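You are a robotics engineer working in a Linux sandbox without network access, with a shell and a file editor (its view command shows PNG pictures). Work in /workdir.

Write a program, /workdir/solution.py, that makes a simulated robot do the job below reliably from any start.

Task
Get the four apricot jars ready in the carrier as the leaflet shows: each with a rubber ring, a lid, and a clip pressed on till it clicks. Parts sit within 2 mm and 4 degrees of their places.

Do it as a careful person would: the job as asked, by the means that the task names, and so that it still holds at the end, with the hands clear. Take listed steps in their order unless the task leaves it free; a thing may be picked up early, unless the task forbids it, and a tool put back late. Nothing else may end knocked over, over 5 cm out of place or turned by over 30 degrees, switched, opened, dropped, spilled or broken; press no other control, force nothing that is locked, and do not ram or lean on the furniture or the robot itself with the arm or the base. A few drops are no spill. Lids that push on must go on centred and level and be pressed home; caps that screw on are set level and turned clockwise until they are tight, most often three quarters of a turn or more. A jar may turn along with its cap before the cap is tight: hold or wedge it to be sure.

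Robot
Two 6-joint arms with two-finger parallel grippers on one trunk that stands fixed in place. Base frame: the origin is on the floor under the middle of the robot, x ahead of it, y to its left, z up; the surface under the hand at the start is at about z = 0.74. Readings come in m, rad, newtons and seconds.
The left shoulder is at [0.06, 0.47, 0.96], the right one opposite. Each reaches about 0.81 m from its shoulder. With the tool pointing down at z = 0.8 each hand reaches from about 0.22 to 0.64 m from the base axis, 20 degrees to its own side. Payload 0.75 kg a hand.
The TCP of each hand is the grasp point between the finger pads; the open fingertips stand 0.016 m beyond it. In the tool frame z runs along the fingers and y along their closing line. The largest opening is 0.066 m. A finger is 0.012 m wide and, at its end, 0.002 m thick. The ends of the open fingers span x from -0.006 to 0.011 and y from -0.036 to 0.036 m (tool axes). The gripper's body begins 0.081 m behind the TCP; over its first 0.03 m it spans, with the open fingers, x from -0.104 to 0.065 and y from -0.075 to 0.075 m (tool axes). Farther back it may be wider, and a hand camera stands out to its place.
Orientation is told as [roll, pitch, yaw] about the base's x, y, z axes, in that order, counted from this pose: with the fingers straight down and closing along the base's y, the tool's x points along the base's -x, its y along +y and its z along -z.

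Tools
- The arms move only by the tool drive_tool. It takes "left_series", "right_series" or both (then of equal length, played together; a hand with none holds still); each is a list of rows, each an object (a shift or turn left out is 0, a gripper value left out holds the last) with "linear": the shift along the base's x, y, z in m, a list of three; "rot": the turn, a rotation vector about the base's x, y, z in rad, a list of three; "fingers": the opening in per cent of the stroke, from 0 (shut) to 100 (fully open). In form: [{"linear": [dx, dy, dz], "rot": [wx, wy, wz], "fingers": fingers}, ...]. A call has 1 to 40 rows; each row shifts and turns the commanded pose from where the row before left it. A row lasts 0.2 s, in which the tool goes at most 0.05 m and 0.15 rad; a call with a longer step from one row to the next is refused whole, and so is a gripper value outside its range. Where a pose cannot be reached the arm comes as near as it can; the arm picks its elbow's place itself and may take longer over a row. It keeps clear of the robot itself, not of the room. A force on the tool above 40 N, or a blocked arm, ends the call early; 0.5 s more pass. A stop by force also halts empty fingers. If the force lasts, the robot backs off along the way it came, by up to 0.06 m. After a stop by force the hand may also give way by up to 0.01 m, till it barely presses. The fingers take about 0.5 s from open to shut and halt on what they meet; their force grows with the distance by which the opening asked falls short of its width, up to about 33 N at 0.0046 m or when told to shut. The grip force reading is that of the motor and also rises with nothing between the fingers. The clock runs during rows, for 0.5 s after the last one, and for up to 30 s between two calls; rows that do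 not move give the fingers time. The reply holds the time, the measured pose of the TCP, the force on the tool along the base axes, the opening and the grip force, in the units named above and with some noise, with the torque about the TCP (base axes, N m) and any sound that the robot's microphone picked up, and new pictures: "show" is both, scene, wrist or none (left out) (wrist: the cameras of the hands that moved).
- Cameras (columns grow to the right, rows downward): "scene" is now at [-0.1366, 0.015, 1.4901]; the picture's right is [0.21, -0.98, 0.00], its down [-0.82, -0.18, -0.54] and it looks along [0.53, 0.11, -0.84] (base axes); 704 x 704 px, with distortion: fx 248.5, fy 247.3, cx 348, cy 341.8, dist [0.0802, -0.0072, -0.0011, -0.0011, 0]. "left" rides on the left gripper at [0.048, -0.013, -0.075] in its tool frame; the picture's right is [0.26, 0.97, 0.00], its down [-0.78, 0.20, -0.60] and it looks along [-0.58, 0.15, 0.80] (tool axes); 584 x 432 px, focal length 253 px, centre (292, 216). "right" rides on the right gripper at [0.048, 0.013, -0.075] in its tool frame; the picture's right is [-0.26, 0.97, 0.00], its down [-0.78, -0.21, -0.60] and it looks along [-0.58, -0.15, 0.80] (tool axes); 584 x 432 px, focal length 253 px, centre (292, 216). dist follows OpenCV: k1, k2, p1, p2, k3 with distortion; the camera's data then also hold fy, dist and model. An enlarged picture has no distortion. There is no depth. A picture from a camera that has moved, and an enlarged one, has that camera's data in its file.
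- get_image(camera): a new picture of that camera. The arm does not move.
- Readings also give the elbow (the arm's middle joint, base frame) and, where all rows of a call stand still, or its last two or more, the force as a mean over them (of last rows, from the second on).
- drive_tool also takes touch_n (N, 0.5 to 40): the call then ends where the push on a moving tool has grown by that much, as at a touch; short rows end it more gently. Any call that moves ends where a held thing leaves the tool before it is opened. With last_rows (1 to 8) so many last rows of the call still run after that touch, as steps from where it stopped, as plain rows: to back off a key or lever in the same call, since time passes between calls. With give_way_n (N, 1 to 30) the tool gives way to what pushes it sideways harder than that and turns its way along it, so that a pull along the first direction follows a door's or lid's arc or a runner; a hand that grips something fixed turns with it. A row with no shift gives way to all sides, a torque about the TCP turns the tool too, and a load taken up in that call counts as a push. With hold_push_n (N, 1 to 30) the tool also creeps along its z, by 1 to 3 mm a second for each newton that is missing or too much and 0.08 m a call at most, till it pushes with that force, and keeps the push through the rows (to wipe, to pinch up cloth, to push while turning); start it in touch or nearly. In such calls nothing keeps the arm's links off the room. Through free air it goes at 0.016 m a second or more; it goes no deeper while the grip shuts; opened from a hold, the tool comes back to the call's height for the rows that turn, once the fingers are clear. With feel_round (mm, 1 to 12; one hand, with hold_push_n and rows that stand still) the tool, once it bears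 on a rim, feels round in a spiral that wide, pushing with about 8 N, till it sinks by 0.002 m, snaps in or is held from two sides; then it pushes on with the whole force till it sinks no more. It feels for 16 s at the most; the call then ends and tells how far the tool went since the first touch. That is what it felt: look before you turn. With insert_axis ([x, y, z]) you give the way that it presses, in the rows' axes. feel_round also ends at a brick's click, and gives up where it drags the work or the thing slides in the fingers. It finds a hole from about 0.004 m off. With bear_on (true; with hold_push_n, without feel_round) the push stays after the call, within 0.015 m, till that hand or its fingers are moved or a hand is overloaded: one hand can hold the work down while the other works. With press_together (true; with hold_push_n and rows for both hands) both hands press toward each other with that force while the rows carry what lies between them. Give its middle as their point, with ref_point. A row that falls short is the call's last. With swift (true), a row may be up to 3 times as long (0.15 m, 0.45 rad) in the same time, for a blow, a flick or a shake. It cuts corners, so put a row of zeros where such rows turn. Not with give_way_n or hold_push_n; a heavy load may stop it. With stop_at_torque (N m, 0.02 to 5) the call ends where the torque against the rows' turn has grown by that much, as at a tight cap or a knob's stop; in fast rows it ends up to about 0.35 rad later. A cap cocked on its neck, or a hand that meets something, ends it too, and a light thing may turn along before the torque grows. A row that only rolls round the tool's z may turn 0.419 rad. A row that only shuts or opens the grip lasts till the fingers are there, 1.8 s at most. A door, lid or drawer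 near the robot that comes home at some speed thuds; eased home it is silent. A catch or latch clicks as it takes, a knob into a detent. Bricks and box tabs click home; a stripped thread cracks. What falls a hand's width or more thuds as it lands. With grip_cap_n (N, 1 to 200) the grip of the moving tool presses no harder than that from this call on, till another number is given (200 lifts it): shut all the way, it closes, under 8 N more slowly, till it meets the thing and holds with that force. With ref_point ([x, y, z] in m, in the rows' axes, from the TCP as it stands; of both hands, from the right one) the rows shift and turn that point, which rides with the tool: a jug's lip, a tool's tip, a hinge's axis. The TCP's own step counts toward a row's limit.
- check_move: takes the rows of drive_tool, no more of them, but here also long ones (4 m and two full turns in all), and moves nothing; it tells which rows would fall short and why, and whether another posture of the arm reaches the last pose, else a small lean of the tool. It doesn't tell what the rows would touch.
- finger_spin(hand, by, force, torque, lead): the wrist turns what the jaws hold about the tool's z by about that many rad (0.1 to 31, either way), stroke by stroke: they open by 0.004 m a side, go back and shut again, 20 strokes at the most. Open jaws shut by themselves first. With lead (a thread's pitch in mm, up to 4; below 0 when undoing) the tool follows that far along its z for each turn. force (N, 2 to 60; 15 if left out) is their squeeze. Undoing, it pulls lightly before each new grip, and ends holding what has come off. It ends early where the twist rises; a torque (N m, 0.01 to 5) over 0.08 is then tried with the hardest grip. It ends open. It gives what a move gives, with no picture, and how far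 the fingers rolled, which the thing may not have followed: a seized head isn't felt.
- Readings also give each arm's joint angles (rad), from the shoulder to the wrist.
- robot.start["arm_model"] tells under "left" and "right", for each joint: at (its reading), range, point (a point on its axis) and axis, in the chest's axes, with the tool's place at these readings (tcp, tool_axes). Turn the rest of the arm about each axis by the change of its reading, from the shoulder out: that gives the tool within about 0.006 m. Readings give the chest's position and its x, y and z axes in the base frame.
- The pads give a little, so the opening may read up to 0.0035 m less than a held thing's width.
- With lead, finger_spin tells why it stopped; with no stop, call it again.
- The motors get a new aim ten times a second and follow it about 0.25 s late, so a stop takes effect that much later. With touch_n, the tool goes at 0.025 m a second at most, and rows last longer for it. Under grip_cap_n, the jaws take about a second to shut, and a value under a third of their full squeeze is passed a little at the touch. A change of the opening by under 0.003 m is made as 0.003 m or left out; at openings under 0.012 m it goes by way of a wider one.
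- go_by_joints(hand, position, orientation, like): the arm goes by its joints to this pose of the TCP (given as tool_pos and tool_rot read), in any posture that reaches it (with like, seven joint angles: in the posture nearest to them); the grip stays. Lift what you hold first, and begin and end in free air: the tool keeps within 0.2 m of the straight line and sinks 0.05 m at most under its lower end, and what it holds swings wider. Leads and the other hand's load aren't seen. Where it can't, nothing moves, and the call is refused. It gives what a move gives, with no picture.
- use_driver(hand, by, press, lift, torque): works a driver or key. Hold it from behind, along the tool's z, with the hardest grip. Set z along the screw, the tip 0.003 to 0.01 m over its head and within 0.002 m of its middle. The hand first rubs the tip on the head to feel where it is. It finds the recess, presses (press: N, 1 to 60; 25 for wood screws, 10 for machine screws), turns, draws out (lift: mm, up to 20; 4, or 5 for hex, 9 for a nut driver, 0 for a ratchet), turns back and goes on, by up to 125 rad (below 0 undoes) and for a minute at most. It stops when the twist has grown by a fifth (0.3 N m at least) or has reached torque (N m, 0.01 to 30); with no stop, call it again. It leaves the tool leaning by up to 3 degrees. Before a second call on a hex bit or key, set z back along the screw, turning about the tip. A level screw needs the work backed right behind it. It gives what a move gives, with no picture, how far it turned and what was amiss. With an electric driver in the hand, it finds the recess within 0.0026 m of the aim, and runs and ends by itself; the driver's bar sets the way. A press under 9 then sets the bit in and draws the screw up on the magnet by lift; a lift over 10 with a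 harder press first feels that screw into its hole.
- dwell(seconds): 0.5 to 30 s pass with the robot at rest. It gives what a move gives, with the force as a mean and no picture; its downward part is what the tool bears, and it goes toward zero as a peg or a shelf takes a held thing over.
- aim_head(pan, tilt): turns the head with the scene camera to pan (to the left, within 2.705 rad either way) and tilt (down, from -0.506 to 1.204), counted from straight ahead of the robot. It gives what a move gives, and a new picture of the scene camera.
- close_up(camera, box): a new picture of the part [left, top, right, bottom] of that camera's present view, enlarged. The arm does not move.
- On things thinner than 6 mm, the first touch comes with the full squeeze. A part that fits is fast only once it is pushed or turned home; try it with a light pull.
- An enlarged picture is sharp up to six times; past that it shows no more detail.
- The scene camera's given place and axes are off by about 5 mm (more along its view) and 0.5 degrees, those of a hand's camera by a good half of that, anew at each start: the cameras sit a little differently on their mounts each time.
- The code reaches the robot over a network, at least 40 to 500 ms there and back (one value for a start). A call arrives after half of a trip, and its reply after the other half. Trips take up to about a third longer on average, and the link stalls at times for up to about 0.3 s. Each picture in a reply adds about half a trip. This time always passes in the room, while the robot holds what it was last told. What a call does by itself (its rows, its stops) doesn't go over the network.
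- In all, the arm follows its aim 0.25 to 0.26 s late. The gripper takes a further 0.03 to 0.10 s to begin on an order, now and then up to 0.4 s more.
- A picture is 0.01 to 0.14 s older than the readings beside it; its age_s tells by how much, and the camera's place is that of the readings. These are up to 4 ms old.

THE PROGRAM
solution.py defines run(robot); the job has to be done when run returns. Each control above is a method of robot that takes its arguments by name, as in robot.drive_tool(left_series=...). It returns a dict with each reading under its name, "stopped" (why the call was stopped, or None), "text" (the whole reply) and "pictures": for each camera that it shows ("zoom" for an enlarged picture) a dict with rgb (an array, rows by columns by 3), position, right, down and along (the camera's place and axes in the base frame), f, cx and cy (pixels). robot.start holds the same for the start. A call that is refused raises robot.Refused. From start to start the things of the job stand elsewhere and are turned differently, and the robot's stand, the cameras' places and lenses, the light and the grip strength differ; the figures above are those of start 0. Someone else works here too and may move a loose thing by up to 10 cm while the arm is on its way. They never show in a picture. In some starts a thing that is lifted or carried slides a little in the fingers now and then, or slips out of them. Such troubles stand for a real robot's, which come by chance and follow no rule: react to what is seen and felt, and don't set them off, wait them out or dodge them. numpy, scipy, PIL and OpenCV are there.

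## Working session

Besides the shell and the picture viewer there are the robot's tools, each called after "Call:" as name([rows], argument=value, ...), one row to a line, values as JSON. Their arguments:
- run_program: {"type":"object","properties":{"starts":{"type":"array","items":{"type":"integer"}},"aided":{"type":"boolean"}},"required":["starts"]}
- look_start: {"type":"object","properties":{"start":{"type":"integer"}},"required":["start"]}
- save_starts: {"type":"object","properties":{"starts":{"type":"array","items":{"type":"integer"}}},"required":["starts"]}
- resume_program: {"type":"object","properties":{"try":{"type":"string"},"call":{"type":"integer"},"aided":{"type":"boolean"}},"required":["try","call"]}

Start 0 reads:
time_s: 0.0
left_tool_pos: [0.3426, 0.0822, 1.0163]
left_tool_rot: [0.014, 0.011, -0.004]
left_wrist_force: [0.6, -1.7, -0.6]
left_ft_torque: [0.03, -0.03, 0.01]
left_opening: 0.0659
left_finger_force: 0.0
left_joint angles: [0.941, 0.449, 0.0, 1.084, 0.0, 1.627, 0.935]
left_elbow: [0.1678, 0.322, 1.2049]
right_tool_pos: [0.3068, -0.1754, 1.0708]
right_tool_rot: [-0.012, 0.009, 0.002]
right_wrist_force: [-0.2, 0.1, -0.2]
right_ft_torque: [-0.04, 0.01, 0.0]
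right_opening: 0.0659
right_finger_force: 0.0
right_joint angles: [0.874, 0.094, 0.0, 1.417, 0.0, 1.644, 0.871]
right_elbow: [0.1159, -0.403, 1.2531]
chest position: [-0.0, -0.0001, 0.96]
chest axes: [[1.0, 0.0, 0.0], [0.0, 1.0, 0.0], [0.0, 0.0, 1.0]]
head pan, tilt: [0.211, 0.995]
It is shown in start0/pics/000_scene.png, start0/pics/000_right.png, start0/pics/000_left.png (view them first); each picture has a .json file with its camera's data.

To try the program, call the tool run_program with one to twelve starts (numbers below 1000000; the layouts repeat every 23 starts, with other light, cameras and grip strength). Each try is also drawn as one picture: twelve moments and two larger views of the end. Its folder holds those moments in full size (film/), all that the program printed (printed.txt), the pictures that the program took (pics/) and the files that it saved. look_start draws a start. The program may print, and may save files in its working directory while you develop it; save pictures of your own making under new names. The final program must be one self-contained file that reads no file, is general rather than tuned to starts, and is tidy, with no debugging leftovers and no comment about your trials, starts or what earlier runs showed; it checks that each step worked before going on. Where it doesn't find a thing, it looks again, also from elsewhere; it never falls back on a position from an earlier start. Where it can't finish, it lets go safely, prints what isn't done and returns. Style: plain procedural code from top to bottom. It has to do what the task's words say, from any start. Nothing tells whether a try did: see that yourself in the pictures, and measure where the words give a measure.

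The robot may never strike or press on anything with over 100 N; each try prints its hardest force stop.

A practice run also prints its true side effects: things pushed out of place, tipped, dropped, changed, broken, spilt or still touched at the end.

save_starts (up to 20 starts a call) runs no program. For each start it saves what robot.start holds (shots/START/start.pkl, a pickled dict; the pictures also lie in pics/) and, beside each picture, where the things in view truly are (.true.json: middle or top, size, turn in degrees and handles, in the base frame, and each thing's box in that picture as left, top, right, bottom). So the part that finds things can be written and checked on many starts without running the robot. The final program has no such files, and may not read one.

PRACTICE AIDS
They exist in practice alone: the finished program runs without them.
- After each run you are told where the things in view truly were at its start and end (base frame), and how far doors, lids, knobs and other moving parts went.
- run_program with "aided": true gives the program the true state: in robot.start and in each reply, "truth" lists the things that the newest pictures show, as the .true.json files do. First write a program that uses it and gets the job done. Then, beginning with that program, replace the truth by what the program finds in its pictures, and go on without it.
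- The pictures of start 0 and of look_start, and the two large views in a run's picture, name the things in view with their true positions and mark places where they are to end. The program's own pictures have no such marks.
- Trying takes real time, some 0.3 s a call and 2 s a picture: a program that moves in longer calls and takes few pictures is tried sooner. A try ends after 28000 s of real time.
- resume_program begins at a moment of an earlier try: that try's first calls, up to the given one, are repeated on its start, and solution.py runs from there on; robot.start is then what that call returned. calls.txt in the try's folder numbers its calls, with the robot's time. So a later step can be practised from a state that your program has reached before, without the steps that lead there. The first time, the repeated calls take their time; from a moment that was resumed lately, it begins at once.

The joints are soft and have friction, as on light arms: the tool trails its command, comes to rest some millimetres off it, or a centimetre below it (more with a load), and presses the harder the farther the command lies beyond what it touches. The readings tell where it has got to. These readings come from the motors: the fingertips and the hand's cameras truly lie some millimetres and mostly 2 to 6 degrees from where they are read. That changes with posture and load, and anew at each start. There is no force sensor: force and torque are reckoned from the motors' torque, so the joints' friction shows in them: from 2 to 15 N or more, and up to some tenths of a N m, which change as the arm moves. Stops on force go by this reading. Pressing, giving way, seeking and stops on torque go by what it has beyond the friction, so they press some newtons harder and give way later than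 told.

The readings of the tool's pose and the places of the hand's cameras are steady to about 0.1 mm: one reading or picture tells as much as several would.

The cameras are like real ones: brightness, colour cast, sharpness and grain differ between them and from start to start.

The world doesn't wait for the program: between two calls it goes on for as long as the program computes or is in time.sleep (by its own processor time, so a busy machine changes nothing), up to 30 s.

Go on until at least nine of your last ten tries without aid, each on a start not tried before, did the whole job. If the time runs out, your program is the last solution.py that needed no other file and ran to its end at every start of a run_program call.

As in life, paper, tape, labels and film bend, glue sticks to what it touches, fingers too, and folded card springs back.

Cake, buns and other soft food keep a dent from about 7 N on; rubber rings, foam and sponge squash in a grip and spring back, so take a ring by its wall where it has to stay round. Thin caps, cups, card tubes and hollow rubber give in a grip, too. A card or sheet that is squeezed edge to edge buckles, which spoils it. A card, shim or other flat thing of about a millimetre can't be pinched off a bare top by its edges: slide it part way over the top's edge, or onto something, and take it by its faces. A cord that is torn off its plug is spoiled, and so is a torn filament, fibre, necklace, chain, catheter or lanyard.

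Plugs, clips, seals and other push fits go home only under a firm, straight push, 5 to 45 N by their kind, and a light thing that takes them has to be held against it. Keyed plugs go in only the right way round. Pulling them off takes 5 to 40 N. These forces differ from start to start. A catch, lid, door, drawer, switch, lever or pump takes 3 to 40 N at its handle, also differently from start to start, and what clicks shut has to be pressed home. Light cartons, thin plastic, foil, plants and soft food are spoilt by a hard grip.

```bash
cd /workdir; ls -laR . | head -50; for f in start0/pics/*.json; do echo $f; cat $f; echo; done; nproc; free -g; python3 -V; pip list 2>/dev/null
```

```text
.:
total 16
drwxr-xr-x  4 agent agent 4096 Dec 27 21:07 .
drwxr-xr-x 22 root  root  4096 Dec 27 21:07 ..
drwxr-xr-x  2 agent agent 4096 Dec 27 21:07 pics
drwxr-xr-x  3 agent agent 4096 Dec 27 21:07 start0

./pics:
total 8
drwxr-xr-x 2 agent agent 4096 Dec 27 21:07 .
drwxr-xr-x 4 agent agent 4096 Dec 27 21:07 ..

./start0:
total 12
drwxr-xr-x 3 agent agent 4096 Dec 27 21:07 .
drwxr-xr-x 4 agent agent 4096 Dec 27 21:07 ..
drwxr-xr-x 2 agent agent 4096 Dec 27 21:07 pics

./start0/pics:
total 1396
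drwxr-xr-x 2 agent agent   4096 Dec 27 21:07 .
drwxr-xr-x 3 agent agent   4096 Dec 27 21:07 ..
-rw-r--r-- 1 agent agent    197 Jan  1  1970 000_left.json
-rw-r--r-- 1 agent agent 363889 Jan  1  1970 000_left.png
-rw-r--r-- 1 agent agent    199 Jan  1  1970 000_right.json
-rw-r--r-- 1 agent agent 403531 Jan  1  1970 000_right.png
-rw-r--r-- 1 agent agent    278 Jan  1  1970 000_scene.json
-rw-r--r-- 1 agent agent 638186 Jan  1  1970 000_scene.png
start0/pics/000_left.json
{"position": [0.2952, 0.0691, 1.0914], "right": [-0.2507, 0.9679, 0.0159], "down": [0.7835, 0.1933, 0.5906], "along": [0.5686, 0.1605, -0.8068], "f": 253.3, "cx": 292.0, "cy": 216.0, "age_s": 0.05}
start0/pics/000_right.json
{"position": [0.2597, -0.1614, 1.1456], "right": [0.2545, 0.9669, -0.014], "down": [0.7814, -0.1971, 0.592], "along": [0.5697, -0.1617, -0.8058], "f": 253.3, "cx": 292.0, "cy": 216.0, "age_s": 0.042}
start0/pics/000_scene.json
{"position": [-0.1366, 0.015, 1.4901], "right": [0.2089, -0.9779, 0.0], "down": [-0.8202, -0.1752, -0.5445], "along": [0.5325, 0.1137, -0.8387], "f": 248.5, "cx": 348.0, "cy": 341.8, "fy": 247.3, "dist": [0.0802, -0.0072, -0.0011, -0.0011, 0], "model": "radial", "age_s": 0.032}
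2
               total        used        free      shared  buff/cache   available
Mem:               3           0           3           0           0           3
Swap:              0           0           0
Python 3.13.15
```

View /workdir/start0/pics/000_scene.png

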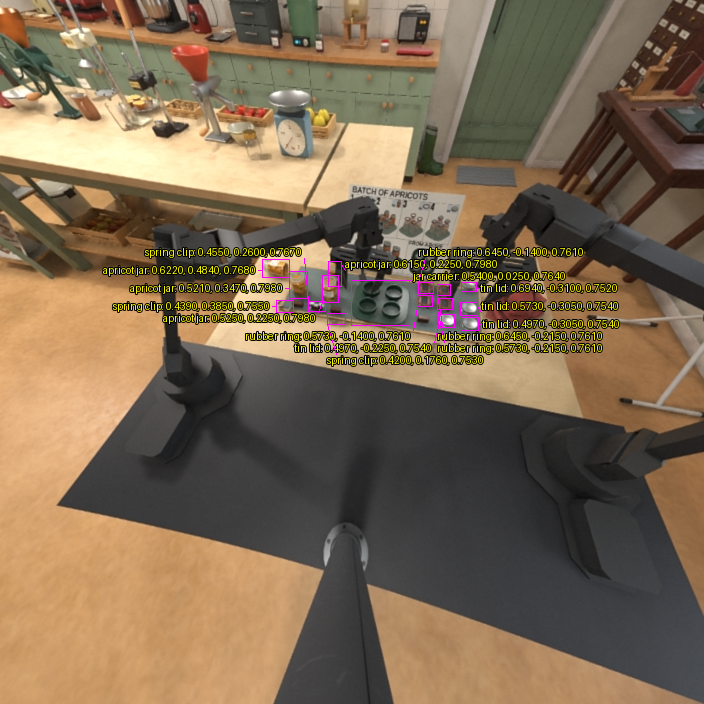

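View /workdir/start0/pics/000_right.png

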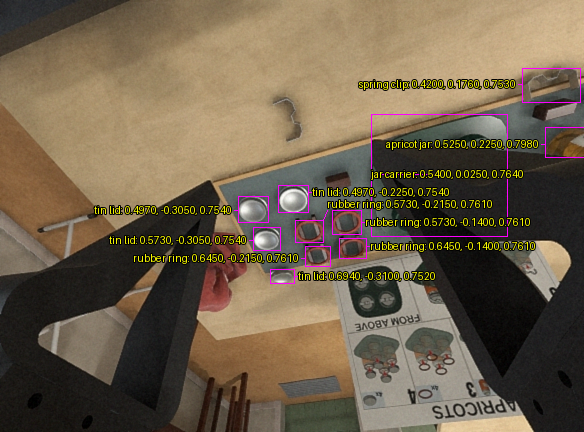

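View /workdir/start0/pics/000_left.png

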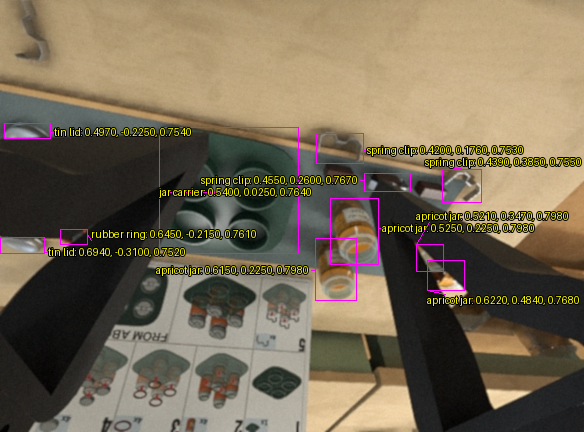

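Call:
save_starts(starts=[0,1,2,3,4,5,6,7,8,9,10,11,12,13,14,15,16,17,18,19])

```text
shots/0: start.pkl, pics/000_scene.true.json, pics/000_right.true.json, pics/000_left.true.json
shots/1: start.pkl, pics/000_scene.true.json, pics/000_right.true.json, pics/000_left.true.json
shots/2: start.pkl, pics/000_scene.true.json, pics/000_right.true.json, pics/000_left.true.json
shots/3: start.pkl, pics/000_scene.true.json, pics/000_right.true.json, pics/000_left.true.json
shots/4: start.pkl, pics/000_scene.true.json, pics/000_right.true.json, pics/000_left.true.json
shots/5: start.pkl, pics/000_scene.true.json, pics/000_right.true.json, pics/000_left.true.json
shots/6: start.pkl, pics/000_scene.true.json, pics/000_right.true.json, pics/000_left.true.json
shots/7: start.pkl, pics/000_scene.true.json, pics/000_right.true.json, pics/000_left.true.json
shots/8: start.pkl, pics/000_scene.true.json, pics/000_right.true.json, pics/000_left.true.json
shots/9: start.pkl, pics/000_scene.true.json, pics/000_right.true.json, pics/000_left.true.json
shots/10: start.pkl, pics/000_scene.true.json, pics/000_right.true.json, pics/000_left.true.json
shots/11: start.pkl, pics/000_scene.true.json, pics/000_right.true.json, pics/000_left.true.json
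shots/12: start.pkl, pics/000_scene.true.json, pics/000_right.true.json, pics/000_left.true.json
shots/13: start.pkl, pics/000_scene.true.json, pics/000_right.true.json, pics/000_left.true.json
shots/14: start.pkl, pics/000_scene.true.json, pics/000_right.true.json, pics/000_left.true.json
shots/15: start.pkl, pics/000_scene.true.json, pics/000_right.true.json, pics/000_left.true.json
shots/16: start.pkl, pics/000_scene.true.json, pics/000_right.true.json, pics/000_left.true.json
shots/17: start.pkl, pics/000_scene.true.json, pics/000_right.true.json, pics/000_left.true.json
shots/18: start.pkl, pics/000_scene.true.json, pics/000_right.true.json, pics/000_left.true.json
shots/19: start.pkl, pics/000_scene.true.json, pics/000_right.true.json, pics/000_left.true.json
```

```bash
cd /workdir; ls -R shots | head -40; python3 -c "import numpy, scipy, cv2, PIL; print(numpy.__version__, scipy.__version__, cv2.__version__, PIL.__version__)"; python3 -c "import matplotlib" ; python3 -c "import mujoco"; python3 -c "import sklearn"; python3 -c "import torch"; which gcc g++
```

```text
shots:
0
1
10
11
12
13
14
15
16
17
18
19
2
3
4
5
6
7
8
9

shots/0:
pics
start.pkl

shots/0/pics:
000_left.json
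000_left.png
000_left.true.json
000_right.json
000_right.png
000_right.true.json
000_scene.json
000_scene.png
000_scene.true.json

shots/1:
pics
start.pkl
2.3.5 1.16.1 4.12.0 12.3.0Traceback (most recent call last):
  File "<string>", line 1, in <module>
    import matplotlib
ModuleNotFoundError: No module named 'matplotlib'
Traceback (most recent call last):
  File "<string>", line 1, in <module>
    import sklearn
ModuleNotFoundError: No module named 'sklearn'
Traceback (most recent call last):
  File "<string>", line 1, in <module>
    import torch
ModuleNotFoundError: No module named 'torch'
which: no gcc in (/usr/local/sbin:/usr/local/bin:/usr/sbin:/usr/bin:/sbin:/bin)
which: no g++ in (/usr/local/sbin:/usr/local/bin:/usr/sbin:/usr/bin:/sbin:/bin)
```

```bash
cd /workdir; cat shots/0/pics/000_scene.true.json; echo; python3 -c "
import pickle
d=pickle.load(open('shots/0/start.pkl','rb'))
for k,v in d.items():
    if k=='pictures':
        for c,p in v.items(): print(c,{a:(b if a!='rgb' else b.shape) for a,b in p.items()})
    else: print(k,repr(v))
"
```

```text
{"time_s": 0.0, "things": [{"name": "jar carrier", "centre": [0.54, 0.025, 0.764], "size": [0.216, 0.216, 0.03], "yaw": -90.0, "tilt": 0, "foot_top_z": [0.749, 0.779], "box": [351, 280, 409, 325]}, {"name": "apricot jar", "centre": [0.615, 0.225, 0.798], "size": [0.058, 0.058, 0.098], "yaw": -90.0, "tilt": 0, "foot_top_z": [0.749, 0.847], "box": [328, 261, 341, 286]}, {"name": "rubber ring", "centre": [0.645, -0.14, 0.761], "size": [0.055, 0.055, 0.004], "yaw": -90.0, "tilt": 0, "foot_top_z": [0.759, 0.763], "box": [418, 282, 433, 293]}, {"name": "tin lid", "centre": [0.694, -0.31, 0.752], "size": [0.054, 0.054, 0.011], "yaw": 29.0, "tilt": 15, "foot_top_z": [0.738, 0.767], "box": [461, 282, 476, 291]}, {"name":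 "apricot jar", "centre": [0.622, 0.484, 0.768], "size": [0.058, 0.058, 0.098], "yaw": -4.0, "tilt": 90, "foot_top_z": [0.734, 0.803], "box": [262, 259, 289, 277]}, {"name": "rubber ring", "centre": [0.645, -0.215, 0.761], "size": [0.055, 0.055, 0.004], "yaw": -90.0, "tilt": 0, "foot_top_z": [0.759, 0.763], "box": [437, 284, 450, 295]}, {"name": "tin lid", "centre": [0.573, -0.305, 0.754], "size": [0.054, 0.054, 0.011], "yaw": -90.0, "tilt": 0, "foot_top_z": [0.749, 0.76], "box": [460, 302, 477, 315]}, {"name": "apricot jar", "centre": [0.525, 0.225, 0.798], "size": [0.058, 0.058, 0.098], "yaw": -90.0, "tilt": 0, "foot_top_z": [0.749, 0.847], "box": [322, 275, 338, 302]}, {"name": "rubber ring", "centre": [0.573, -0.14, 0.761], "size": [0.055, 0.055, 0.004], "yaw": -90.0, "tilt": 0, "foot_top_z": [0.759, 0.763], "box": [417, 295, 432, 306]}, {"name": "tin lid", "centre": [0.497, -0.305, 0.754], "size": [0.054, 0.054, 0.011], "yaw": -90.0, "tilt": 0, "foot_top_z": [0.749, 0.76], "box": [461, 317, 478, 330]}, {"name": "apricot jar", "centre": [0.521, 0.347, 0.798], "size": [0.058, 0.058, 0.098], "yaw": -167.0, "tilt": 0, "foot_top_z": [0.749, 0.847], "box": [289, 271, 307, 298]}, {"name": "rubber ring", "centre": [0.573, -0.215, 0.761], "size": [0.055, 0.055, 0.004], "yaw": -90.0, "tilt": 0, "foot_top_z": [0.759, 0.763], "box": [437, 298, 452, 309]}, {"name": "tin lid", "centre": [0.497, -0.225, 0.754], "size": [0.054, 0.054, 0.011], "yaw": -90.0, "tilt": 0, "foot_top_z": [0.749, 0.76], "box": [438, 314, 454, 327]}, {"name": "spring clip", "centre": [0.42, 0.176, 0.753], "size": [0.062, 0.012, 0.03], "yaw": -91.0, "tilt": 123, "foot_top_z": [0.74, 0.766], "box": [327, 313, 345, 324]}, {"name": "spring clip", "centre": [0.455, 0.26, 0.767], "size": [0.062, 0.012, 0.03], "yaw":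 -90.0, "tilt": 0, "foot_top_z": [0.752, 0.782], "box": [308, 301, 325, 311]}, {"name": "spring clip", "centre": [0.439, 0.385, 0.755], "size": [0.062, 0.012, 0.03], "yaw": -113.0, "tilt": 90, "foot_top_z": [0.749, 0.761], "box": [276, 300, 293, 312]}]}
stopped None
text 'time_s: 0.0\nleft_tool_pos: [0.3426, 0.0822, 1.0163]\nleft_tool_rot: [0.014, 0.011, -0.004]\nleft_wrist_force: [0.6, -1.7, -0.6]\nleft_ft_torque: [0.03, -0.03, 0.01]\nleft_opening: 0.0659\nleft_finger_force: 0.0\nleft_joint angles: [0.941, 0.449, 0.0, 1.084, 0.0, 1.627, 0.935]\nleft_elbow: [0.1678, 0.322, 1.2049]\nright_tool_pos: [0.3068, -0.1754, 1.0708]\nright_tool_rot: [-0.012, 0.009, 0.002]\nright_wrist_force: [-0.2, 0.1, -0.2]\nright_ft_torque: [-0.04, 0.01, 0.0]\nright_opening: 0.0659\nright_finger_force: 0.0\nright_joint angles: [0.874, 0.094, 0.0, 1.417, 0.0, 1.644, 0.871]\nright_elbow: [0.1159, -0.403, 1.2531]\nchest position: [-0.0, -0.0001, 0.96]\nchest axes: [[1.0, 0.0, 0.0], [0.0, 1.0, 0.0], [0.0, 0.0, 1.0]]\nhead pan, tilt: [0.211, 0.995]'
time_s 0.0
left_tool_pos [0.3426, 0.0822, 1.0163]
left_tool_rot [0.014, 0.011, -0.004]
left_wrist_force [0.6, -1.7, -0.6]
left_ft_torque [0.03, -0.03, 0.01]
left_opening 0.0659
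left_finger_force 0.0
left_joint angles [0.941, 0.449, 0.0, 1.084, 0.0, 1.627, 0.935]
left_elbow [0.1678, 0.322, 1.2049]
right_tool_pos [0.3068, -0.1754, 1.0708]
right_tool_rot [-0.012, 0.009, 0.002]
right_wrist_force [-0.2, 0.1, -0.2]
right_ft_torque [-0.04, 0.01, 0.0]
right_opening 0.0659
right_finger_force 0.0
right_joint angles [0.874, 0.094, 0.0, 1.417, 0.0, 1.644, 0.871]
right_elbow [0.1159, -0.403, 1.2531]
chest position [-0.0, -0.0001, 0.96]
chest axes [[1.0, 0.0, 0.0], [0.0, 1.0, 0.0], [0.0, 0.0, 1.0]]
head pan, tilt [0.211, 0.995]
scene {'position': array([-0.1366,  0.015 ,  1.4901]), 'right': array([ 0.2089, -0.9779,  0.    ]), 'down': array([-0.8202, -0.1752, -0.5445]), 'along': array([ 0.5325,  0.1137, -0.8387]), 'f': 248.5, 'cx': 348.0, 'cy': 341.8, 'fy': 247.3, 'dist': array([ 0.0802, -0.0072, -0.0011, -0.0011,  0.    ]), 'model': 'radial', 'age_s': 0.032, 'rgb': (704, 704, 3)}
right {'position': array([ 0.2597, -0.1614,  1.1456]), 'right': array([ 0.2545,  0.9669, -0.014 ]), 'down': array([ 0.7814, -0.1971,  0.592 ]), 'along': array([ 0.5697, -0.1617, -0.8058]), 'f': 253.3, 'cx': 292.0, 'cy': 216.0, 'age_s': 0.042, 'rgb': (432, 584, 3)}
left {'position': array([0.2952, 0.0691, 1.0914]), 'right': array([-0.2507,  0.9679,  0.0159]), 'down': array([0.7835, 0.1933, 0.5906]), 'along': array([ 0.5686,  0.1605, -0.8068]), 'f': 253.3, 'cx': 292.0, 'cy': 216.0, 'age_s': 0.05, 'rgb': (432, 584, 3)}
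arm_model {'left': {'at': [0.94108, 0.44838, 0.0, 1.0842, 0.0007, 1.62734, 0.93602], 'range': [[-3.05433, 3.05433], [-1.81514, 1.22173], [0.0, 0.0], [0.03491, 3.10669], [-3.05433, 3.05433], [-1.8326, 2.19911], [-3.05433, 3.05433]], 'point': [[0.06, 0.47, -0.048], [0.06, 0.47, 0.0], [0.06, 0.47, 0.0], [0.1682, 0.3215, 0.2445], [0.2859, 0.16, 0.2522], [0.3447, 0.0793, 0.256], [0.3435, 0.0807, 0.1513]], 'axis': [[0.0, 0.0, -1.0], [0.8082, 0.5889, 0.0], [0.0, 0.0, 0.0], [0.8082, 0.5889, 0.0], [-0.5885, 0.8076, -0.0384], [0.8082, 0.5889, -0.0007], [0.0112, -0.0142, 0.9998]], 'slides': [False, False, False, False, False, False, False], 'tcp': [0.3426, 0.0821, 0.0563], 'tool_axes': [[-0.9999, 0.0042, 0.0105], [0.0043, 0.9999, 0.0142], [-0.0104, 0.0142, -0.9998]]}, 'right': {'at': [0.87354, 0.09495, 0.0, 1.41773, -0.00052, 1.64358, 0.87022], 'range': [[-3.05433, 3.05433], [-1.81514, 1.22173], [0.0, 0.0], [0.03491, 3.10669], [-3.05433, 3.05433], [-1.8326, 2.19911], [-3.05433, 3.05433]], 'point': [[0.06, -0.47, -0.0481], [0.06, -0.47, 0.0], [0.06, -0.47, 0.0], [0.1163, -0.4027, 0.293], [0.2445, -0.2497, 0.3046], [0.3086, -0.1731, 0.3104], [0.3077, -0.1743, 0.2057]], 'axis': [[0.0, 0.0, 1.0], [-0.7666, 0.6421, 0.0], [0.0, 0.0, 0.0], [-0.7666, 0.6421, 0.0], [0.641, 0.7654, 0.0581], [-0.7666, 0.6421, -0.0005], [-0.009, -0.0115, -0.9999]], 'slides': [False, False, False, False, False, False, False], 'tcp': [0.3069, -0.1754, 0.1107], 'tool_axes': [[-1.0, -0.0025, 0.0082], [-0.0026, 0.9999, -0.0115], [-0.0082, -0.0115, -0.9999]]}}
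```

Call:
save_starts(starts=[20,21,22,23,24,25])

```text
shots/20: start.pkl, pics/000_scene.true.json, pics/000_right.true.json, pics/000_left.true.json
shots/21: start.pkl, pics/000_scene.true.json, pics/000_right.true.json, pics/000_left.true.json
shots/22: start.pkl, pics/000_scene.true.json, pics/000_right.true.json, pics/000_left.true.json
shots/23: start.pkl, pics/000_scene.true.json, pics/000_right.true.json, pics/000_left.true.json
shots/24: start.pkl, pics/000_scene.true.json, pics/000_right.true.json, pics/000_left.true.json
shots/25: start.pkl, pics/000_scene.true.json, pics/000_right.true.json, pics/000_left.true.json
```

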